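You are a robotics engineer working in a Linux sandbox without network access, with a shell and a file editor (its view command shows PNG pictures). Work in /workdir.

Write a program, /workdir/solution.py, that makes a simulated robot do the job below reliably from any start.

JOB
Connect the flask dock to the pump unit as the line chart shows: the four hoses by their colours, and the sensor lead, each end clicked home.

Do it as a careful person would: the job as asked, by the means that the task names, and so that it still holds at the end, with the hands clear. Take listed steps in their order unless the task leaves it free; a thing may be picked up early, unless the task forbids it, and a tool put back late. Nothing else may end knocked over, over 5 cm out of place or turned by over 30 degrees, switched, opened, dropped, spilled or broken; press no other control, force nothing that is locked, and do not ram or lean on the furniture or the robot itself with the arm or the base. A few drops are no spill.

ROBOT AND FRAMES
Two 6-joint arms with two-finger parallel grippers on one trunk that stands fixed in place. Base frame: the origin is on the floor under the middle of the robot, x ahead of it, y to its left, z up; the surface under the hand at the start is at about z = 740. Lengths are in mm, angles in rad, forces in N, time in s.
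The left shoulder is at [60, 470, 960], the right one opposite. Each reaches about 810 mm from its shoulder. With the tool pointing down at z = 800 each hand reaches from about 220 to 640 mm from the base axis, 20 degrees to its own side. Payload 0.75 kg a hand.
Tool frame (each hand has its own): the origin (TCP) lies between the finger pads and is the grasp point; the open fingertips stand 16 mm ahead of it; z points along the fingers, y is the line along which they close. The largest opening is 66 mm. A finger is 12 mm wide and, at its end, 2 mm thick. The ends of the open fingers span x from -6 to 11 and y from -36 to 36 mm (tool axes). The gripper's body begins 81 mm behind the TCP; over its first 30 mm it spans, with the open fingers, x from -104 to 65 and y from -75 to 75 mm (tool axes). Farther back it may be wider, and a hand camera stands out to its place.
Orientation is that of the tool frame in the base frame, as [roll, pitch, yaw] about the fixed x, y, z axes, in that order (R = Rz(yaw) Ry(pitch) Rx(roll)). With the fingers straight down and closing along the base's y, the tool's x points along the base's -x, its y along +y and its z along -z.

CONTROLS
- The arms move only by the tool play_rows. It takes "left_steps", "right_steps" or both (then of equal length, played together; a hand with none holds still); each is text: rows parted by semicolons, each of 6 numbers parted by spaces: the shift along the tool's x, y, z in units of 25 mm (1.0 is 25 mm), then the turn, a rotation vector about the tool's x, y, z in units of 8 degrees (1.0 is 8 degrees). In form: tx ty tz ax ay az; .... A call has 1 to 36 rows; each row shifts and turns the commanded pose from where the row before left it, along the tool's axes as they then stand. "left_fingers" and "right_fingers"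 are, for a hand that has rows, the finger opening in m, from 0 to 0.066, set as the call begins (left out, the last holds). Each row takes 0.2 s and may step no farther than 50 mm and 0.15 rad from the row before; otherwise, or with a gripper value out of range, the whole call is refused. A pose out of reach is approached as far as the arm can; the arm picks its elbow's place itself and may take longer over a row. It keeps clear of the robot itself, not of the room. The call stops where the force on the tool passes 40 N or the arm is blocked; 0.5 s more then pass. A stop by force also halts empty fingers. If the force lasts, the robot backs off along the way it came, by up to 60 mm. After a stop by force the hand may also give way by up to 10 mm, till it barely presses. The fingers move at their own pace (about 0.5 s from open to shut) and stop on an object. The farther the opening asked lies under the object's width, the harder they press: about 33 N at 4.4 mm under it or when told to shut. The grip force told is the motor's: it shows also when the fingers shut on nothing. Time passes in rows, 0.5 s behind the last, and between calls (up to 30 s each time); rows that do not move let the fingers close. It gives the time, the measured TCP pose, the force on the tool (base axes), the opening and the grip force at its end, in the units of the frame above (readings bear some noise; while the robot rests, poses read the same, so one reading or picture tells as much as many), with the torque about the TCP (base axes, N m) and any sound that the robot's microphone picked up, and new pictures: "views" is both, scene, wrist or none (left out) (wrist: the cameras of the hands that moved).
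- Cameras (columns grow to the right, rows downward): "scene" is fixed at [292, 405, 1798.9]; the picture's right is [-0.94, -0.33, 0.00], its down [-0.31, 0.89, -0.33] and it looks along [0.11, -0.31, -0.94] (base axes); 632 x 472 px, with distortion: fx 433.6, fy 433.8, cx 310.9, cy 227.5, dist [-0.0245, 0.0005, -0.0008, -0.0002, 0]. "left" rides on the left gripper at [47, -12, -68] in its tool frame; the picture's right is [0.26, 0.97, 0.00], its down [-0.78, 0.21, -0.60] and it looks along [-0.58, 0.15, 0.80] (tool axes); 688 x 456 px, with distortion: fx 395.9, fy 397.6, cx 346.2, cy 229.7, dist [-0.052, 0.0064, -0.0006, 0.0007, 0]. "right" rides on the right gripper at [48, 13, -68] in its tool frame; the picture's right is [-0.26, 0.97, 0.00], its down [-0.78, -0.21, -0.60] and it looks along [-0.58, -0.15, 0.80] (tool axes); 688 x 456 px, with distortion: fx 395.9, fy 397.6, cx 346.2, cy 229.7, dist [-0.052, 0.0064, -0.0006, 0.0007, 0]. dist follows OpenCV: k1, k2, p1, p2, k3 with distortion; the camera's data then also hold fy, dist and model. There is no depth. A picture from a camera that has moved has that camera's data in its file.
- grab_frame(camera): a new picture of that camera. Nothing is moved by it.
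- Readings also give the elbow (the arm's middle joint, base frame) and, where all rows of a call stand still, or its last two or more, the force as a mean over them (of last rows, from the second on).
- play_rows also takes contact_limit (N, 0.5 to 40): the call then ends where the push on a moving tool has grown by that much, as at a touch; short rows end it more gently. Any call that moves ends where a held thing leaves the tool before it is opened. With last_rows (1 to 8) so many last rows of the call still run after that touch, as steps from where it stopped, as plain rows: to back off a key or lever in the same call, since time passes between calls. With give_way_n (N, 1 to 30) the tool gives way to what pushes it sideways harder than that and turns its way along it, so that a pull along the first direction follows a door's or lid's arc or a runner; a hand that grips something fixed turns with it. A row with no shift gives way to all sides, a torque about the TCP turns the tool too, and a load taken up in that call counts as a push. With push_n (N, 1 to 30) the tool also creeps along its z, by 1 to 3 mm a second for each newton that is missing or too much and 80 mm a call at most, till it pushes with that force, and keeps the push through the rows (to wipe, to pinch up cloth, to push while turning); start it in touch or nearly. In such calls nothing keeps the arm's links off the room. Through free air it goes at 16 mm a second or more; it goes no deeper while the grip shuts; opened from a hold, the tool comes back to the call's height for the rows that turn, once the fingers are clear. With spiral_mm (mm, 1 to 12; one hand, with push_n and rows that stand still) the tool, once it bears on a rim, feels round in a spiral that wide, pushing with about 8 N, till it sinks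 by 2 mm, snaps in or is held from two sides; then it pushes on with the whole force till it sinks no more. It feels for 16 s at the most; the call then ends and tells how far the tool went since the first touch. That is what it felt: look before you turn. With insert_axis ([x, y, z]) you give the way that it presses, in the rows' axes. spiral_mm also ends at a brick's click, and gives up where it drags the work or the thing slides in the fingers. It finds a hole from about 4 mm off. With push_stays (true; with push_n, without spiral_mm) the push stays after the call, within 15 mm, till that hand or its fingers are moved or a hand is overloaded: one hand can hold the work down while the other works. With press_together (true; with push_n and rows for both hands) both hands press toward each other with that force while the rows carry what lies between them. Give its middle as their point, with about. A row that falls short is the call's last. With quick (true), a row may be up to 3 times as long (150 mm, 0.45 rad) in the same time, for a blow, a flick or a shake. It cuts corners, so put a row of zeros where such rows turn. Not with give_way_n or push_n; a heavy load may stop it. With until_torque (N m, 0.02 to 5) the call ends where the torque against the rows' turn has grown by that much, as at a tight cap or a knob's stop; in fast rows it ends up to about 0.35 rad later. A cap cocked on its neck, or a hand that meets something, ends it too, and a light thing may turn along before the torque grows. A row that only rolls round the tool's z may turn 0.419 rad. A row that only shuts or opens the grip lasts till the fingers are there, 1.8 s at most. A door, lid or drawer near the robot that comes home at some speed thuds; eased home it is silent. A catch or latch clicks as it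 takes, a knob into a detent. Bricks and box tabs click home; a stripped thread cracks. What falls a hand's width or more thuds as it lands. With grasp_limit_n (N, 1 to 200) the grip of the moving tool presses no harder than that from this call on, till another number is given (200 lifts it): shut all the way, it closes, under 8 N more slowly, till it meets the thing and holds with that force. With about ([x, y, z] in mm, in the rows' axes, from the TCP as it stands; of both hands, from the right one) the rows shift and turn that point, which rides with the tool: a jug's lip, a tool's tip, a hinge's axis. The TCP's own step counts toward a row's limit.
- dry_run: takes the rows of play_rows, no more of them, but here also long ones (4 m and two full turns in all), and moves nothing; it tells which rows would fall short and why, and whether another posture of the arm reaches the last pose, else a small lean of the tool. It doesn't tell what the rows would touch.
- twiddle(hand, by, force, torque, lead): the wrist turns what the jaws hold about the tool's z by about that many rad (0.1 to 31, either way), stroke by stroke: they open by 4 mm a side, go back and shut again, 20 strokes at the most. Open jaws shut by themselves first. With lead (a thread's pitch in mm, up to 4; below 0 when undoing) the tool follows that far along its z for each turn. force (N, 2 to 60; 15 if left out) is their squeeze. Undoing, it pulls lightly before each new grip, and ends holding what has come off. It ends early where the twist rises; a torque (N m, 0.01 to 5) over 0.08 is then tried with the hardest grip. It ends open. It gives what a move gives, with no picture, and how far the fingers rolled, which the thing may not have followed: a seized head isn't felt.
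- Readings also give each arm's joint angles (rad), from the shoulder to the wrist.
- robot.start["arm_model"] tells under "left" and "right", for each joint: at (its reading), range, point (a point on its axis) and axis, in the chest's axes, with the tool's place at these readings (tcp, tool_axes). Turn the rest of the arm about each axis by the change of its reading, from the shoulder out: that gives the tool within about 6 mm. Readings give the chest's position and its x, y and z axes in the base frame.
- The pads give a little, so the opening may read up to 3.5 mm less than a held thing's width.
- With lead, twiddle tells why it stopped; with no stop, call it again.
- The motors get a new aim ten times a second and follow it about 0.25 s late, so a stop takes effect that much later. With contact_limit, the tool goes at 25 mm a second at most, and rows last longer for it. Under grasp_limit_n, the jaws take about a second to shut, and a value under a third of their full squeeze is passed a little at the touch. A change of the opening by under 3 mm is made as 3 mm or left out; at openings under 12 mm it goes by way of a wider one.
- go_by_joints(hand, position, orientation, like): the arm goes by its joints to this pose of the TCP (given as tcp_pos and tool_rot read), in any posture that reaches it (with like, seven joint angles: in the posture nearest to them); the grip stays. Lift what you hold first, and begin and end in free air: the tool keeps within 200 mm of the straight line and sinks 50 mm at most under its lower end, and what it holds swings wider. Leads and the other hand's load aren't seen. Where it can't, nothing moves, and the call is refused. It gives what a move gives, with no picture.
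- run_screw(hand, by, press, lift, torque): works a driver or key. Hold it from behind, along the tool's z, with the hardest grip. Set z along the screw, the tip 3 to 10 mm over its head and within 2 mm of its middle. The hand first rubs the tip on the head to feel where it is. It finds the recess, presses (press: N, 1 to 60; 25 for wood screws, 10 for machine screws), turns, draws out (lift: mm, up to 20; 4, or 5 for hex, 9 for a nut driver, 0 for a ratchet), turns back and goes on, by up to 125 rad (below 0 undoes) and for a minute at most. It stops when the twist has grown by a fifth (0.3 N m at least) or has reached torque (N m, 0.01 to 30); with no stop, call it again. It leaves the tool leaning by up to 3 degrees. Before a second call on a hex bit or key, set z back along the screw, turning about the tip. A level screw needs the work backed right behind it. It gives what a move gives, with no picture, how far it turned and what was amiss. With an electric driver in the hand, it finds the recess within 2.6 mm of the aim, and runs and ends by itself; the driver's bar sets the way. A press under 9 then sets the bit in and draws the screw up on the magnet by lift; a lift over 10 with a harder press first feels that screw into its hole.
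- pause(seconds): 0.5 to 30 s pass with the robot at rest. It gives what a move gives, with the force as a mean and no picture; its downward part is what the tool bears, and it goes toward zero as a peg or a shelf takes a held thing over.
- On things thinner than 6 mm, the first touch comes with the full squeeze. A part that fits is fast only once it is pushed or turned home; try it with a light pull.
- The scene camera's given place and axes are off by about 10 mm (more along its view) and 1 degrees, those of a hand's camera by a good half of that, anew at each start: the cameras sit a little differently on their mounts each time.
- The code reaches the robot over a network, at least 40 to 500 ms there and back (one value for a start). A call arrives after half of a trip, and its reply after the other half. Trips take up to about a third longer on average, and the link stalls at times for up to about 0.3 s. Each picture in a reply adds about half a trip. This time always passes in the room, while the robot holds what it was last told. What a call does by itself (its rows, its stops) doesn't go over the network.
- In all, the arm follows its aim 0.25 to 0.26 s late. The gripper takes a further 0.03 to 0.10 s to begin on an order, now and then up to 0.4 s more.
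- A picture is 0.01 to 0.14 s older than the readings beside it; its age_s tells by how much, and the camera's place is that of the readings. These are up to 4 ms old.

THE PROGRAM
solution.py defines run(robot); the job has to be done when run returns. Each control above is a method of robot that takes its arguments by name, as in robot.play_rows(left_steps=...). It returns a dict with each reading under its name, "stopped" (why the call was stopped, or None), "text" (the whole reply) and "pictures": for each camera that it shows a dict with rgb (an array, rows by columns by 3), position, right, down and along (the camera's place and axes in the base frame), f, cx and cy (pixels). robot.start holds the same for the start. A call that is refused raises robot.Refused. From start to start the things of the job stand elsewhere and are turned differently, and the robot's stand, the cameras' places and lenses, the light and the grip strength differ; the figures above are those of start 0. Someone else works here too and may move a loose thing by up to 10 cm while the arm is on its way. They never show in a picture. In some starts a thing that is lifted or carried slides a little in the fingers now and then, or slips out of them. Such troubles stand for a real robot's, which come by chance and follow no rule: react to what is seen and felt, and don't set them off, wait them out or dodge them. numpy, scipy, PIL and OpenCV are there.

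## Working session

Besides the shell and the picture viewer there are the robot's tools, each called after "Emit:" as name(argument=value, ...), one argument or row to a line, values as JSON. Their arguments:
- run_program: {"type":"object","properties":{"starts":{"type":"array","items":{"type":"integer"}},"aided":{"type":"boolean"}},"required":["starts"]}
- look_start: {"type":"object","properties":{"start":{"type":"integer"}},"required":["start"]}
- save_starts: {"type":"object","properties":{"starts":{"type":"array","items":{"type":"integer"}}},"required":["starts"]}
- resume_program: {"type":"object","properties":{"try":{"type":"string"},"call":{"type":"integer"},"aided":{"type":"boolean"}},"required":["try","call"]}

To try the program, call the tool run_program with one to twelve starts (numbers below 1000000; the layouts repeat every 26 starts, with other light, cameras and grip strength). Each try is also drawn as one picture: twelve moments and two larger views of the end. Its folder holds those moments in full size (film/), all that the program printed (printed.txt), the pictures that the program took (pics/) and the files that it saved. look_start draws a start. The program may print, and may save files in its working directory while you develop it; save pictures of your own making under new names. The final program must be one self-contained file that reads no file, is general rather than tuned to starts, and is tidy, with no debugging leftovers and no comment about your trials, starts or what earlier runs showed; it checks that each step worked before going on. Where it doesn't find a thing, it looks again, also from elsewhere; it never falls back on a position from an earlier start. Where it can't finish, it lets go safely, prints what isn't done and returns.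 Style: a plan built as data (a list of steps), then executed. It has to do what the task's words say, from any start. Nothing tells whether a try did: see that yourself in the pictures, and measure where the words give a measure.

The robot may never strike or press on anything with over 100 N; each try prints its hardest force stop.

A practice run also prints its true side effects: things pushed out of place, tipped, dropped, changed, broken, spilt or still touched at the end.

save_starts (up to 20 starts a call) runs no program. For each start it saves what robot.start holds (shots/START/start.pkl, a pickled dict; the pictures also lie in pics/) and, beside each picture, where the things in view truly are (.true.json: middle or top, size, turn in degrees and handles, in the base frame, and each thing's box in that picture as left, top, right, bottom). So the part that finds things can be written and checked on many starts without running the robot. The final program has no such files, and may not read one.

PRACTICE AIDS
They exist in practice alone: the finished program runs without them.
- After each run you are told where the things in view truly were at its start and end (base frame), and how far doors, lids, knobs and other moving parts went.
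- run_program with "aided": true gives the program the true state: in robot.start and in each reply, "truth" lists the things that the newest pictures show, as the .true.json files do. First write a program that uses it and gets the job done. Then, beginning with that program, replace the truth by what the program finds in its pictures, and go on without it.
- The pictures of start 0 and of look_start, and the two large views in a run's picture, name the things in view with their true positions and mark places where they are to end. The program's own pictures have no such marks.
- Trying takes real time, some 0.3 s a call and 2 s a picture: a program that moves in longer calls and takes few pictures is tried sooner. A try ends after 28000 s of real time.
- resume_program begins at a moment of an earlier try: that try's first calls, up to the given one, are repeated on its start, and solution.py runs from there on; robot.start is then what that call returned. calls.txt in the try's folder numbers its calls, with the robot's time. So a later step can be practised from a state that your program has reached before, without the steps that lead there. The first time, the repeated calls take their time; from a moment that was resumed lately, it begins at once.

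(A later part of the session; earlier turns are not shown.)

```bash
cd /workdir && cat build.sh && wc -l src/*.py dev/*.py && cat src/a.py
```

```text
#!/bin/sh
# usage: build.sh [final | extra dev files]
cd /workdir
if [ "$1" = final ]; then cat src/[a-z].py | grep -v '# DEV$' > solution.py; else cat src/[a-z].py "$@" dev/wrap.py > solution.py; fi
python3 -m py_compile solution.py && wc -l solution.py
   118 src/a.py
   287 src/b.py
   216 src/c.py
   139 src/d.py
   417 src/e.py
    39 dev/base.py
    75 dev/base2.py
    23 dev/cam.py
    10 dev/collect.py
     7 dev/data.py
     4 dev/ed.py
    31 dev/exp1.py
    32 dev/exp2.py
    37 dev/exp3.py
    26 dev/exp4.py
    21 dev/exp5.py
    58 dev/fing.py
    27 dev/kin.py
    30 dev/lag.py
    13 dev/lay.py
    17 dev/mont.py
    39 dev/off.py
    19 dev/plot.py
    28 dev/rect.py
    19 dev/rect2.py
    16 dev/replay.py
    27 dev/rp.py
     2 dev/short.py
     9 dev/show.py
    26 dev/sysid.py
    13 dev/t1.py
    24 dev/t10.py
    16 dev/t11.py
    14 dev/t12.py
     4 dev/t13.py
    18 dev/t14.py
    15 dev/t15.py
    27 dev/t16.py
    17 dev/t17.py
    24 dev/t18.py
    11 dev/t19.py
    10 dev/t2.py
    33 dev/t3.py
    43 dev/t4.py
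    17 dev/t5.py
    41 dev/t6.py
    17 dev/t7.py
    10 dev/t8.py
    24 dev/t9.py
     5 dev/v.py
    71 dev/wrap.py
     8 dev/zoom.py
  2274 total
"""Connect the flask dock to the pump unit: four hoses and the sensor lead.

Lengths are in mm. Poses are 4 x 4 matrices, in the base frame unless said otherwise.
An "end" is a hose coupling or the sensor plug. Its frame lies in the middle of its
sleeve, with x toward its tip. A socket's frame lies in its mouth, with x into the unit.
"""
from collections import Counter, namedtuple
from contextlib import contextmanager, suppress
from copy import copy
from itertools import product

import cv2
import numpy as np
from scipy.ndimage import map_coordinates, maximum_filter
from scipy.optimize import least_squares
from scipy.spatial.transform import Rotation

# --------------------------------------------------------------------------- the job

Step = namedtuple("Step", "colour unit socket")
PLAN = [
    Step("green", "dock", "HIGHLAND"),
    Step("yellow", "dock", "VALLEY"),
    Step("red", "dock", "HOUSE"),
    Step("blue", "dock", "FILTER"),
    Step("red", "pump", "TAP 1"),
    Step("green", "pump", "TAP 2"),
    Step("blue", "pump", "TAP 3"),
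    Step("yellow", "pump", "TAP 4"),
    Step("black", "pump", "SENSOR"),
]
HOSE_COLOURS = "red", "green", "blue", "yellow"

# A unit's frame is that of its leftmost socket; sockets and side walls are given by their y.
Unit = namedtuple("Unit", "sockets left right")
UNITS = {
    "dock": Unit({"FILTER": 0, "HOUSE": -54, "VALLEY": -108, "HIGHLAND": -162}, 41, -236),
    "pump": Unit({"TAP 1": 0, "TAP 2": -54, "TAP 3": -108, "TAP 4": -162, "SENSOR": -218.7}, 41, -251),
}
TABLE_Z = 740
SOCKET_Z = 785
FACE_TOP, FACE_FOOT = 48, -45           # the edges of a unit's face, from its sockets
RING_X, RING_RADII = -2.5, (12.4, 6.5)  # the brass ring that stands out round a socket

# The radii of an end's sleeve, pin and conical tail, and the x of its sleeve's front, its tip and its tail's end.
Shape = namedtuple("Shape", "radius pin tail front tip back")
COUPLING = Shape(8.5, 4.0, (4.95, 4.0), 14, 30, -24)
PLUG = Shape(7.0, 2.5, (4.0, 2.8), 13.8, 23.8, -24)


def shape_of(colour):
    return PLUG if colour == "black" else COUPLING


class Trouble(Exception):
    """A step went wrong in a way that a fresh look and another attempt may mend."""


# -------------------------------------------------------------------------- geometry

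def pose(at=(0, 0, 0), turn=(0, 0, 0)):
    """The pose with this origin and this rotation vector."""
    result = np.eye(4)
    result[:3, :3] = cv2.Rodrigues(np.array(turn, float))[0]
    result[:3, 3] = at
    return result


def shift(x=0.0, y=0.0, z=0.0):
    return pose((x, y, z))


def spin(x=0.0, y=0.0, z=0.0):
    """A turn in degrees."""
    return pose(turn=np.radians([x, y, z]))


inverse = np.linalg.inv
norm = np.linalg.norm


def place(frame, points):
    return np.asarray(points) @ frame[:3, :3].T + frame[:3, 3]


def between(first, second):
    """Shift and rotation vector from one pose to another, along the first one's axes."""
    step = inverse(first) @ second
    return np.r_[step[:3, 3], Rotation.from_matrix(step[:3, :3]).as_rotvec()]


def heading(frame):
    return np.degrees(np.arctan2(frame[1, 0], frame[0, 0]))


def leaning(lean, roll=0.0):
    """Tool axes with the fingers down and, by lean, ahead; all of it rolled about x."""
    return spin(x=roll) @ spin(y=180 - lean)


def circle(x, radius, count=32):
    """A circle round the x axis."""
    angles = np.linspace(0, 2 * np.pi, count, endpoint=False)
    return np.c_[np.full(count, x), radius * np.cos(angles), radius * np.sin(angles)]


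def span(half, step):
    """Values from -half to half, through zero."""
    return np.arange(-(half // step), half // step + 1) * step


def grid(*axes):
    return np.stack(np.meshgrid(*axes, indexing="ij"), -1).reshape(-1, len(axes)).astype(float)


def box(xs, ys, zs):
    """The corners of a box with these limits."""
    return grid(xs, ys, zs)
```

```bash
cd /workdir && cat src/b.py
```

```text
# ---------------------------------------------------------------------------- seeing

def finger(opening, side):
    """Corners of one finger in the tool frame, by level from the tip back:
    front inner, back inner, back outer and front outer."""
    corners = np.array([
        [[-3.0, 0.0, 19.3], [6.8, 0.0, 19.3], [6.8, 2.2, 19.3], [-3.0, 2.2, 19.3]],
        [[-18.9, 4.4, -25], [15.8, 4.4, -25], [15.8, 21.3, -25], [-18.9, 21.3, -25]],
        [[-26.0, 6.4, -45], [20.0, 6.4, -45], [20.0, 28.0, -40], [-26.0, 28.0, -40]],
    ])
    return (corners + [0, opening / 2, 0]) * [1, side, 1]


def sample(image, pixels):
    return map_coordinates(image, [pixels[..., 1], pixels[..., 0]], order=1, mode="constant")


class View:
    """A picture of a hand's camera, freed of distortion, with the pose it was taken from."""

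    def __init__(self, hand, picture):
        self.hand, self.joints, self.opening = hand, hand.joints, hand.opening
        self.lens = np.array([[picture["f"], 0, picture["cx"]], [0, picture["fy"], picture["cy"]], [0, 0, 1]])
        self.rgb = cv2.undistort(picture["rgb"], self.lens, np.array(picture["dist"])).astype(np.float32)

    @property
    def tool(self):
        return self.hand.tool_at(self.joints)

    @property
    def camera(self):
        return self.tool @ self.hand.mount

    def project(self, points):
        seen = place(inverse(self.camera), points) @ self.lens.T
        return seen[..., :2] / np.maximum(seen[..., 2:], 1)

    def hull(self, points):
        return cv2.convexHull(np.round(self.project(points.reshape(-1, 3))).astype(np.int32))

    def unhidden(self, solids=(), fingers=True):
        """1 where the picture shows neither a finger nor one of these solids."""
        mask = np.ones(self.rgb.shape[:2], np.float32)
        solids = list(solids)
        for side in (1, -1) if fingers else ():
            corners = place(self.tool, finger(self.opening, side))
            solids += [corners[:2], corners[1:]]
        for solid in solids:
            cv2.fillConvexPoly(mask, self.hull(solid), 0)
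        return cv2.erode(mask, np.ones((5, 5), np.uint8), borderValue=0)

    def field(self, colour):
        """An image that is about 1 higher on things of this colour than beside them."""
        red, green, blue = cv2.split(cv2.GaussianBlur(self.rgb, (0, 0), 0.8))
        if colour == "brass":
            return 1.5 * np.log(np.maximum(1.5 * red - 0.7 * blue, 0) + 15)
        if colour == "black":
            bright = np.log(np.maximum(np.maximum(red, green), blue) + 15)
            return np.float32(np.percentile(bright, 80)) - bright
        high, low = {
            "red": (red, 1.25 * np.maximum(green, blue)),
            "green": (green, np.maximum(red, blue)),
            "blue": (blue, 1.1 * np.maximum(red, green)),
            "yellow": (np.minimum(red, green), 1.5 * blue),
        }[colour]
        gain = 2 if colour == "yellow" else 4
        return np.clip(gain * (high - low) / (high + low + 25), 0, 1)

    def clear_of_others(self, colour):
        """1 where the picture shows no hose of another colour."""
        others = np.max([self.field(other) for other in HOSE_COLOURS if other != colour], axis=0)
        return cv2.erode(np.float32(others < 0.6), np.ones((5, 5), np.uint8))

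    def shade(self, colour):
        """An image that is 1 on things of this colour and 0 on the table."""
        return np.clip(2 * self.field(colour) - 1, 0, 1) if colour == "black" else self.field(colour)


def along(corners, spacing=1.5):
    """Points and directions along a polyline."""
    corners = np.asarray(corners, float)
    legs = np.diff(corners, axis=0)
    lengths = norm(legs, axis=1)
    marks = np.r_[0, np.cumsum(lengths)]
    steps = np.arange(spacing / 2, marks[-1], spacing)
    leg = np.searchsorted(marks, steps) - 1
    directions = legs[leg] / lengths[leg, None]
    return np.c_[corners[leg] + directions * (steps - marks[leg])[:, None], directions]


def loop(corners, spacing=1.5):
    return along(np.vstack([corners, corners[:1]]), spacing)


# An outline is a list of points with directions, in its thing's frame. Seen from the
# camera it runs clockwise round the side on which the field is high.

def finger_outline(opening):
    parts = []
    for side in (1, -1):
        tip, upper, _ = finger(opening, side)
        for edge in ([upper[0], tip[0], tip[1]], [tip[2], upper[2]]):
            parts.append(along(edge[::side]))
    return np.vstack(parts)


def face_outline(unit):
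    outer, inner = RING_RADII
    parts = [along([[0, unit.left - 8, FACE_FOOT], [0, unit.right + 8, FACE_FOOT]], 3)]
    for y in unit.sockets.values():
        parts += [loop(circle(RING_X, outer, 64) + [0, y, 0]), loop(circle(RING_X, inner, 64)[::-1] + [0, y, 0])]
    return np.vstack(parts)


def end_outline(view, frame, shape):
    def silhouette(*rims):
        points = np.vstack([circle(x, radius, 48) for x, radius in rims])
        pixels = view.project(place(frame, points)).astype(np.float32)
        return loop(points[cv2.convexHull(pixels, returnPoints=False).ravel()], 1), cv2.convexHull(pixels)

    def depth(outline, hull):
        pixels = view.project(place(frame, outline[:, :3]))
        return np.array([cv2.pointPolygonTest(hull, tuple(pixel), True) for pixel in pixels])

    sleeve, sleeve_hull = silhouette(*[(side * (shape.front - cut), shape.radius - 1 + cut)
                                       for side in (1, -1) for cut in (0, 1)])
    from_behind = place(inverse(frame), view.camera[:3, 3])[0] < 0
    if from_behind:
        stub, stub_hull = silhouette((-shape.front, shape.tail[0]), (shape.back, shape.tail[1]))
    else:
        stub, stub_hull = silhouette((shape.front, shape.pin), (shape.tip, shape.pin))
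    sleeve = sleeve[depth(sleeve, stub_hull) < -1]
    # The glossy flanks mirror what lies beside them, so they look narrower and count for less.
    flank = np.abs(sleeve[:, 3]) > 0.8
    parts = [sleeve[~flank], sleeve[flank][::3] * [1, 0.96, 0.96, 1, 1, 1]]
    if shape is not PLUG:
        parts.append(stub[depth(stub, sleeve_hull) > 2] * [1, 1, 1, -1, -1, -1])
    elif from_behind:
        parts.append(stub[(depth(stub, sleeve_hull) < -1) & (np.abs(stub[:, 3]) > 0.8)][::2])
    return np.vstack(parts)


def trace(view, frame, outline):
    """The outline's pixels and their outward normals."""
    pixels = view.project(place(frame, outline[:, :3]))
    tangents = view.project(place(frame, outline[:, :3] + 0.1 * outline[:, 3:])) - pixels
    return pixels, tangents[:, ::-1] * [1, -1] / (norm(tangents, axis=1, keepdims=True) + 1e-9)


def best_offset(view, field, mask, frame, outline, offsets):
    """The frame moved by that one of the offsets at which the outline has most contrast."""
    _, normals = trace(view, frame, outline)
    pixels = view.project(place(frame, outline[:, :3] + offsets[:, None]))
    smooth = cv2.GaussianBlur(field, (0, 0), 1.2)
    contrast = sample(smooth, pixels - 3 * normals) - sample(smooth, pixels + 3 * normals)
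    seen = np.minimum(sample(mask, pixels - 3 * normals), sample(mask, pixels + 3 * normals))
    return frame @ pose(offsets[(np.clip(contrast, -0.6, 0.6) * seen).sum(1).argmax()])


def find_edges(view, field, pixels, normals, reach):
    """How far along each normal the field drops, and how sharply."""
    steps = np.arange(-reach - 3, reach + 3.1, 0.5)
    lines = pixels[:, None] + steps[:, None] * normals[:, None]
    values = sample(field, lines)
    drops = (values[:, :-8] - values[:, 8:])[:, 2:-2]
    best = (drops * np.exp(-0.5 * (steps[6:-6] / reach) ** 2)).argmax(1)
    colours = np.stack([sample(view.rgb[..., channel], lines) for channel in range(3)], -1)
    slopes = norm(colours[:, 2:] - colours[:, :-2], axis=-1) ** 2
    rows, window = np.arange(len(pixels)), best[:, None] + 5 + np.arange(-4, 5)
    weights = slopes[rows[:, None], window] + 1e-6
    return (weights * steps[1:-1][window]).sum(1) / weights.sum(1), drops[rows, best]


def fit(view, field, mask, outline, guess, leeway, prior=None):
    """Fit a thing's pose to the edges in a picture, starting from the guess.

    leeway tells how far it may lie from the prior, in mm and degrees about its own axes.
    Returns the pose and, for each point of the outline that is in sight, whether it sits on an edge."""
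    prior = guess if prior is None else prior
    scale = np.r_[leeway[:3], np.radians(leeway[3:])]
    state = between(prior, guess) / scale

    def frame_at(values):
        return prior @ pose(*(values * scale).reshape(2, 3))

    for reach in (7, 5, 3, 2, 2):
        pixels, normals = trace(view, frame_at(state), outline)
        seen = sample(mask, pixels) > 0.99
        gaps, drops = find_edges(view, field, pixels, normals, reach)
        slopes = np.stack([((trace(view, frame_at(state + 0.01 * axis), outline)[0] - pixels) * normals).sum(1)
                           for axis in np.eye(6)], 1) / 0.01
        step, misfit = np.zeros(6), gaps
        for _ in range(5):
            weights = seen * np.clip(drops / 0.4 - 0.25, 0, 1) / (1 + (2.5 * misfit / reach) ** 2) ** 2
            step = np.linalg.solve(slopes.T * weights @ slopes + np.eye(6), slopes.T * weights @ gaps - state)
            misfit = gaps - slopes @ step
        state = state + step
    return frame_at(state), ((np.abs(misfit) < 1.5) & (drops > 0.2))[seen]


def calibrate(hand, views):
    """Find where the camera truly sits on the hand, from the outline of the open fingers."""
    view = copy(views[0])
    view.rgb = np.mean([each.rgb for each in views], axis=0)
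    field, mask, outline = view.field("black"), view.unhidden(fingers=False), finger_outline(view.opening)
    offsets = grid(span(20, 1.5), span(20, 1.5), span(33, 3)) @ hand.mount[:3, :3].T
    guess = best_offset(view, field, mask, view.tool, outline, offsets)
    tool, hits = fit(view, field, mask, outline, guess, [10, 10, 10, 0.5, 0.5, 0.5])
    if hits.mean() > 0.7:
        hand.mount = inverse(tool) @ view.camera
    return hits.mean() > 0.7


def peaks(scores, least, apart):
    """Indices of the local maxima that reach this score, the best first."""
    found = np.argwhere((scores >= least) & (scores == maximum_filter(scores, apart)))
    return sorted(map(tuple, found), key=lambda index: -scores[index])


def find_rings(view):
    """The places of the brass rings that the picture shows."""
    field, mask, eye = view.field("brass"), view.unhidden(), view.camera[:3, 3]
    radii = np.hypot(*np.mgrid[-16:17, -16:17])
    ring = cv2.GaussianBlur(np.float32((radii < RING_RADII[0]) & (radii > RING_RADII[1])), (0, 0), 1)
    rings = []
    for x in eye[0] + np.arange(140, 380, 12):
        wall = grid([x], eye[1] + span(300, 1), SOCKET_Z + span(30, 1)).reshape(601, 61, 3)
        pixels = view.project(wall)
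        scores = cv2.matchTemplate(sample(field, pixels), ring, cv2.TM_CCOEFF_NORMED)
        scores *= cv2.erode(sample(mask, pixels), np.ones((21, 21)))[16:-16, 16:-16]
        for row, column in peaks(scores, 0.6, 15):
            ray = wall[row + 16, column + 16] - eye
            rings.append(eye + ray * (SOCKET_Z - eye[2]) / ray[2])
    return rings


def rows_of_rings(rings):
    """Merge the sightings of each ring and part the rings into rows, from left to right."""
    if not rings:
        return []
    rings = np.array(sorted(rings, key=lambda ring: -ring[1]))
    rings = rings[np.abs(rings[:, 0] - np.median(rings[:, 0])) < 30]
    groups = np.split(rings, np.flatnonzero(np.diff(rings[:, 1]) < -20) + 1)
    rings = np.array([np.median(group, axis=0) for group in groups])
    return np.split(rings, np.flatnonzero(np.diff(rings[:, 1]) < -130) + 1)


def fit_end(view, colour, guess, leeway, mask, offsets=None):
    """An end's pose near the guess, and the share of its outline that bears it out; hidden parts count half."""
    field, shape, frame = view.field(colour), shape_of(colour), guess
    mask = mask * view.clear_of_others(colour)
    if offsets is not None:
        frame = best_offset(view, field, mask, frame, end_outline(view, frame, shape), offsets)
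    for _ in range(2):
        outline = end_outline(view, frame, shape)
        frame, hits = fit(view, field, mask, outline, frame, leeway, guess)
    return frame, 2 * hits.sum() / (len(outline) + len(hits))


def find_ends(view, colour, mask):
    """The ends of this colour that lie on the table, the clearest first."""
    shape, eye = shape_of(colour), view.camera[:3, 3]
    shade = view.shade(colour)
    table = grid(np.arange(160, 680, 2), eye[1] + span(400, 2), [TABLE_Z + shape.radius]).reshape(260, 401, 3)
    blobs = cv2.GaussianBlur(sample(shade * mask, view.project(table)), (0, 0), 2.5)

    inner, outer = shape.radius - 2.5, shape.radius + 4.5
    probes = [(1.0, grid(span(10, 5), [-inner, 0, inner], [0])),
              (0.5, grid([-28, -31, -34], [0], [-1])),
              (-0.7, grid([-22, -17, -8, 0, 8, 17, 22], [-outer, outer], [0])),
              (-0.5, grid([23, 27, 31], [-3, 0, 3], [0]))]
    trials = np.array([pose((x, y, 0), (0, 0, turn))
                       for x, y, turn in grid(span(6, 2), span(6, 2), np.radians(np.arange(0, 360, 10)))])
    ends = []
    for index in peaks(blobs, 0.5, 13)[:12]:
        frames = pose(table[index]) @ trials
        merits = 0
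        for weight, points in probes:
            pixels = view.project(points @ frames[:, :3, :3].transpose(0, 2, 1) + frames[:, None, :3, 3])
            merits = merits + weight * sample(shade, pixels).mean(1)
        if merits.max() > 0.7:
            frame, support = fit_end(view, colour, frames[merits.argmax()], [5, 5, 4, 0.01, 3, 8], mask)
            if support > (0.8 if shape is PLUG else 0.55):
                ends.append((merits.max() + support, frame))
    return [frame for _, frame in sorted(ends, key=lambda end: -end[0])]
```

```bash
cd /workdir && cat src/c.py
```

```text
# ------------------------------------------------------------------------------ arms

def camera_pose(picture):
    axes = np.transpose([picture["right"], picture["down"], picture["along"]])
    return pose(picture["position"], Rotation.from_matrix(axes).as_rotvec())


class Hand:
    """One arm: moves it to poses in spite of its soft joints, and takes its pictures.

    joints (as read) and aim (as commanded) are the robot's own angles. The true ones are
    larger by offsets, and tool and all goals are true poses."""

    JOINTS = [0, 1, 3, 4, 5, 6]
    # By how many rad friction holds each joint back; then further friction and sag for each mm of reach.
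    FRICTION = np.array([2.6, 10, 6.7, 1.8, 3.8, 1.5]) / 1e3
    DRAG, DROOP = np.array([[0, 18, 0, 0, 0, 0], [0, -50, -10, 0, 0, 0]]) / 1e6
    STIFFNESS = np.array([155, 250, 370, 82, 184, 50]) * 1e3    # N mm for each rad beyond that
    OFFSET_SPREAD = np.array([20, 15, 15, 40, 40, 40]) / 1e3    # rad that a joint's reading may be off
    EASE = [0.6, 0.35, 0.2, 0.1, 0.04, 0]                       # the shares of a last row that are left
    LINK, STRETCH = 303, 575                                    # upper arm or forearm; shoulder to wrist at most

    def __init__(self, robot, name):
        self.robot, self.name = robot, name
        self.side = 1 if name == "left" else -1
        model = robot.start["arm_model"][name]
        chest = np.array(robot.start["chest position"])
        self.zero = np.array(model["at"])[self.JOINTS]
        self.low, self.high = np.array(model["range"])[self.JOINTS].T
        self.pivots = np.array(model["point"])[self.JOINTS] + chest
        self.axes = np.array(model["axis"])[self.JOINTS]
        self.axes /= norm(self.axes, axis=1, keepdims=True)
        self.zero_tool = pose(model["tcp"] + chest,
                              Rotation.from_matrix(np.transpose(model["tool_axes"])).as_rotvec())
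        self.wrist = place(inverse(self.zero_tool), self.pivots[4])
        self.offsets, self.sag, self.load = np.zeros(6), np.zeros(6), 0
        self.read(robot.start)
        self.aim = self.joints
        self.mount = self.told_mount = inverse(self.tool) @ camera_pose(robot.start["pictures"][name])

    def forward(self, joints):
        """The tool's pose at these joint angles, and its Jacobian."""
        frame, axes, pivots = np.eye(4), [], []
        for axis, pivot, angle in zip(self.axes, self.pivots, joints - self.zero):
            axes.append(frame[:3, :3] @ axis)
            pivots.append(place(frame, pivot))
            link = pose(turn=axis * angle)
            link[:3, 3] = pivot - link[:3, :3] @ pivot
            frame = frame @ link
        tool = frame @ self.zero_tool
        return tool, np.vstack([np.cross(axes, tool[:3, 3] - pivots).T, np.transpose(axes)])

    def solve(self, tool, joints):
        """The joint angles, near the given ones, that put the tool at this pose."""
        for _ in range(25):
            reached, jacobian = self.forward(joints)
            error = (between(reached, tool).reshape(2, 3) @ reached[:3, :3].T).ravel()
            if np.abs(error).max() < 1e-4 and (self.low < joints).all() and (joints < self.high).all():
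                return joints
            joints = joints + np.clip(np.linalg.lstsq(jacobian, error, rcond=None)[0], -0.2, 0.2)
        raise Trouble(f"a pose is beyond the {self.name} arm's reach")

    def tool_at(self, joints):
        return self.forward(joints + self.offsets)[0]

    @property
    def tool(self):
        return self.tool_at(self.joints)

    def at_ease(self, tool):
        """Whether the arm reaches this pose with elbow and wrist bent and the hand not turned round."""
        line = place(tool, self.wrist) - self.pivots[1]
        if norm(line) > self.STRETCH:
            return False
        slope = np.arcsin(line[2] / norm(line)) - np.arccos(norm(line) / (2 * self.LINK))
        forearm = pose(turn=(0, 0, np.arctan2(line[1], line[0]))) @ pose(turn=(0, -slope, 0))
        seen = tool[:3, :3].T @ forearm[:3, :3]
        return seen[2, 2] < -0.15 and seen[0, 0] < 0.9 * norm(seen[:2, 0])

    def refine(self, told):
        """Adjust the joint angles to the tool's pose as the robot tells it."""
        reached, jacobian = self.forward(self.joints)
        error = (between(reached, told).reshape(2, 3) @ reached[:3, :3].T).ravel()
        weighted = jacobian.T * np.repeat([1, 4e4], 3)
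        self.joints = self.joints + np.linalg.solve(weighted @ jacobian + np.eye(6), weighted @ error)

    def read(self, reply):
        own = {key[len(self.name) + 1:]: value for key, value in reply.items() if key.startswith(self.name)}
        self.joints = np.array(own["joint angles"])[self.JOINTS]
        self.refine(pose(own["tcp_pos"], Rotation.from_euler("xyz", own["tool_rot"]).as_rotvec()))
        self.opening = own["opening"]
        self.force = np.array(own["ft_force"])
        self.stopped = reply.get("stopped")
        self.heard = str(reply.get("heard", ""))

    def rows(self, aims):
        """The rows that lead from the present aim through these joint angles."""
        poses = [self.forward(aim)[0] for aim in [self.aim, *aims]]
        steps = [between(a, b) / np.repeat([25, np.radians(8)], 3) for a, b in zip(poses, poses[1:])]
        return {self.name + "_steps": "; ".join(" ".join(f"{value:.4f}" for value in step) for step in steps)}

    def play(self, aims, opening=None):
        fingers = {} if opening is None else {self.name + "_fingers": opening / 1000}
        try:
            self.read(self.robot.play_rows(**self.rows(aims), **fingers))
        except self.robot.Refused as refusal:
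            raise Trouble(f"a move was refused: {refusal}") from refusal
        self.aim, self.load = (self.joints, 0) if self.stopped else (aims[-1], self.load)

    def set_fingers(self, opening):
        for _ in range(2):
            self.play([self.aim] * 3, opening)
            if not self.stopped:
                return

    def path(self, goals):
        """The joint angles along straight lines through these poses."""
        tool, path = self.tool, [self.joints]
        for goal in goals:
            way = between(tool, goal)
            count = int(np.ceil(max(norm(way[:3]) / 30, norm(way[3:]) / 0.09, 0.1)))
            for part in np.arange(1, count + 1) / count:
                ahead = tool @ pose(way[:3] * part, way[3:] * part)
                path.append(self.solve(ahead, path[-1] + self.offsets) - self.offsets)
            tool = goal

    def can_go(self, *goals):
        try:
            path = self.path(goals)
            reply = self.robot.dry_run(**self.rows(path[::-1][::len(path) // 30 + 1][::-1]))
        except (Trouble, self.robot.Refused):
            return False
        return not any("fall short" in key for key in reply)

    def yielding(self, frame, force):
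        """How far the joints yield when the hand pushes at this frame, along its x."""
        tool, jacobian = self.forward(self.joints + self.offsets)
        push = force * frame[:3, 0]
        return jacobian.T @ np.r_[push, np.cross(frame[:3, 3] - tool[:3, 3], push)] / self.STIFFNESS

    def stepped(self, aims):
        """These aims, with as many between as keep every row short enough."""
        steps = [self.aim]
        for aim in aims:
            way = between(self.forward(steps[-1])[0], self.forward(aim)[0])
            count = int(max(norm(way[:3]) / 45, norm(way[3:]) / 0.13)) + 1
            steps += list(np.linspace(steps[-1], aim, count + 1)[1:])
        return steps[1:]

    def press(self, *goals, load=0, opening=None, ease=EASE):
        """Aim at these poses, each joint ahead by what its friction and the load take.
        Returns by how much each joint that was to move has missed its angle."""
        path = self.path(goals)
        path = np.vstack([path[:-1], path[-1] + np.outer(ease, path[-2] - path[-1])])
        lead, sense, mark, aims = self.aim - self.joints - self.load, np.zeros(6), path[0], []
        for joints in path[1:]:
            moves = np.abs(joints - mark) > 0.001
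            sense, mark = np.where(moves, np.sign(joints - mark), sense), np.where(moves, joints, mark)
            reach = norm((self.forward(joints)[0][:3, 3] - self.pivots[1])[:2])
            lead = np.where(sense, sense * (self.FRICTION + self.DRAG * reach) + self.DROOP * reach + self.sag, lead)
            aims += [start + lead + load for start in ([joints] if aims else path[:2])]
        aims, self.load = self.stepped(aims), load
        for first in range(0, len(aims), 36):
            self.play(aims[first:first + 36], opening)
            if self.stopped:
                raise Trouble(f"the {self.name} hand {self.stopped}")
        return np.abs(sense) * (path[-1] - self.joints)

    def go(self, *goals, opening=None, ease=(0, 0)):
        """Move through these poses in free air, and learn from the miss how far the joints sag."""
        misses = self.press(*goals, opening=opening, ease=ease)
        if norm(self.tool[:3, 3] - goals[-1][:3, 3]) > 20:
            raise Trouble(f"the {self.name} hand fell short")
        self.sag = self.sag + 0.5 * np.clip(misses, -0.02, 0.02)

    def settle(self, goal, within):
        for _ in range(4):
            self.go(goal, ease=self.EASE)
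            if norm(self.tool[:3, 3] - goal[:3, 3]) < within:
                return

    def reset_aim(self):
        """Command the pose that the arm has, so that its aim is known exactly."""
        joints, tool = self.joints, self.forward(self.joints)[0]
        with suppress(self.robot.Refused):
            self.read(self.robot.go_by_joints(
                hand=self.name, position=tool[:3, 3].tolist(), like=np.insert(joints, 2, 0).tolist(),
                orientation=Rotation.from_matrix(tool[:3, :3]).as_euler("xyz").tolist()))
            self.aim, self.sag, self.load = joints, np.zeros(6), 0

    def look(self):
        picture = self.robot.grab_frame(camera=self.name)["pictures"][self.name]
        self.refine(camera_pose(picture) @ inverse(self.told_mount))
        return View(self, picture)

    def look_from(self, station):
        self.go(station, opening=66)
        return self.look()

    def park(self):
        for _ in range(3):
            with suppress(Trouble):
                self.go(shift(300, self.side * 400, 1050) @ leaning(-20), opening=66)
                return
            self.reset_aim()

    def withdraw(self):
        """Let go, and rise clear of the work."""
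        with suppress(Trouble):
            self.set_fingers(max(self.opening, 25))
        for way in (-25 * self.tool[:3, 2], (-15, 10 * self.side, 60)):
            with suppress(Trouble):
                self.go(pose(way) @ self.tool)
        self.reset_aim()
```

```bash
cd /workdir && cat src/d.py
```

```text
# ------------------------------------------------------------- the units and the room

def find_units(hands):
    """Find both units by their rings, and calibrate the cameras and the arms on the way."""
    sightings, units = [], {}
    for hand, name in zip(hands, UNITS):
        for x, turn in ((320, 25), (280, 0), (370, 10), (300, -15)):
            views = [hand.look_from(shift(x, hand.side * y, 925) @ spin(z=-hand.side * turn) @ leaning(-2))
                     for y in (0, 125, 250, 375, 500)]
            if hand.mount is hand.told_mount and not calibrate(hand, views):
                continue
            rings = [find_rings(view) for view in views]
            rows = rows_of_rings(sum(rings, []))[::hand.side]
            if rows and len(rows[0]) == len(UNITS[name].sockets):
                units[name] = pose(np.mean(rows[0] - rings_of(name), axis=0))
                sightings += zip(views, rings)
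                break
        else:
            raise Trouble(f"the {name} is not to be seen")
        middle = units[name] @ shift(y=-90)
        for turn, lean, roll in ((30, 10, 0), (0, 23, 20), (-45, 0, 0)):
            station = (middle @ spin(z=hand.side * turn) @ shift(x=-130, z=90)
                       @ leaning(lean, -hand.side * roll))
            if hand.at_ease(station):
                view = hand.look_from(station)
                sightings.append((view, find_rings(view)))
        hand.park()
    return calibrate_arms(hands, units, sightings)


def rings_of(name):
    return grid([RING_X], list(UNITS[name].sockets.values()), [0])


def calibrate_arms(hands, guesses, sightings):
    """Find the joints' offsets and the units' poses that make all sightings of rings agree."""
    rays = [(view, place(inverse(view.camera), rings)) for view, rings in sightings if rings]

    def adopt(values):
        for hand, offsets in zip(hands, values[:12].reshape(2, 6)):
            hand.offsets = offsets * Hand.OFFSET_SPREAD
        return {name: guess @ shift(30 * x, 30 * y) @ spin(z=turn)
                for (name, guess), (x, y, turn) in zip(guesses.items(), values[12:].reshape(2, 3))}

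    def misses(values):
        sockets = np.vstack([place(frame, rings_of(name)) for name, frame in adopt(values).items()])
        parts = [values]
        for view, rings in rays:
            seen = place(inverse(view.camera), sockets)
            gaps = seen[:, :2] - rings[:, None, :2] / rings[:, None, 2:] * seen[:, 2:]
            parts.append(gaps[np.arange(len(rings)), norm(gaps, axis=2).argmin(1)].ravel())
        return np.concatenate(parts)

    values = np.zeros(18)
    for scale in (12, 3):
        values = least_squares(misses, values, loss="cauchy", f_scale=scale, ftol=1e-4).x
    return adopt(values)


def edges(corners, count=6):
    """Points spread over a solid with two quadrangles for its ends."""
    first, second = np.reshape(corners, (2, 4, 3))
    parts = np.linspace(0, 1, count)[:, None, None]
    levels = first + parts * (second - first)
    return (levels + parts[..., None] * (np.roll(levels, 1, axis=1) - levels)).reshape(-1, 3)


def gripper(opening):
    """Points on the gripper, in the tool frame, and the room that each of them needs."""
    fingers = [edges(finger(opening, side)[level:level + 2]) for side in (1, -1) for level in (0, 1)]
    bodies = [grid(span(30, 15), span(80, 10), [-72, -105]),    # the fingers' rail
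              grid([45, 65], span(35, 7), [-70, -100]),         # the cameras
              grid([-104, -120], span(21, 7), [-95, -140])]
    points = np.vstack(fingers + bodies)
    return points, np.interp(points[:, 2], [-72, 19], [8, 0])


def distances(points, frame, corners):
    """How far the points lie outside a box; inside it, less than zero."""
    local = place(inverse(frame), points)
    beyond = np.maximum(corners[0] - local, local - corners[-1])
    return norm(np.maximum(beyond, 0), axis=1) + np.minimum(beyond.max(1), 0)


def end_solids(frame, shape):
    """Solids that hold an end and the start of its hose."""
    parts = ((-shape.front, shape.front, shape.radius + 0.5), (0, shape.tip, 4.5), (-45, 0, 6))
    return [place(frame, np.vstack([circle(back, radius), circle(front, radius)])) for back, front, radius in parts]


# -------------------------------------------------------------------------- grasping

# A grip is the held end's pose in the tool frame. A grasp comes at a lying end from
# above, rolled about the end's axis by roll degrees.
Grasp = namedtuple("Grasp", "hand grip roll")


def grip_for(shape, lean, roll=0, flip=0):
    """The grip that comes of shutting the fingers with their tips on the table."""
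    tool = spin(z=flip) @ leaning(lean) @ shift(x=-1, z=-12)
    tips = np.vstack([finger(2 * shape.radius, side)[0] for side in (1, -1)])
    lowest = place(spin(x=roll) @ tool, tips)[:, 2].min()
    return inverse(tool) @ shift(z=(lowest + shape.radius) / np.cos(np.radians(roll)))


def is_firm(grip):
    """Whether the tip points away from the camera and the fingers reach past the sleeve's axis, about its middle."""
    x, _, z = place(inverse(grip), finger(0, 1)[0, 0])
    return grip[0, 0] < 0 and z < 0 and -1 < x < 12


def tool_for(end, grip, roll, height=0):
    """The tool's pose that has the end in this grip, or at a height over it."""
    return end @ spin(x=roll) @ shift(z=height) @ inverse(grip)


def hover_for(end, grip, roll):
    """The tool's pose from which its camera sees the end before taking it."""
    return tool_for(end, grip, roll) @ shift(x=6, z=-75)


def loose(shape):
    """The opening at which the fingers pass round a sleeve."""
    return 2 * shape.radius + 8


def holds(hand, shape):
    return -3.5 < hand.opening - 2 * shape.radius < 0.8


def measure_grip(view, colour, grip, search=2):
    """The grip as the picture shows it."""
    offsets = grid(span(2 * search, 1), [0], span(search, 1))
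    end, support = fit_end(view, colour, view.tool @ grip, [4, 0.3, 4, 0.01, 6, 1], view.unhidden(), offsets)
    say('   grip', _grip(inverse(view.tool) @ end), 'support %.2f' % support)  # DEV
    if support < 0.3:
        raise Trouble("the end is not to be made out in the fingers")
    return inverse(view.tool) @ end
```

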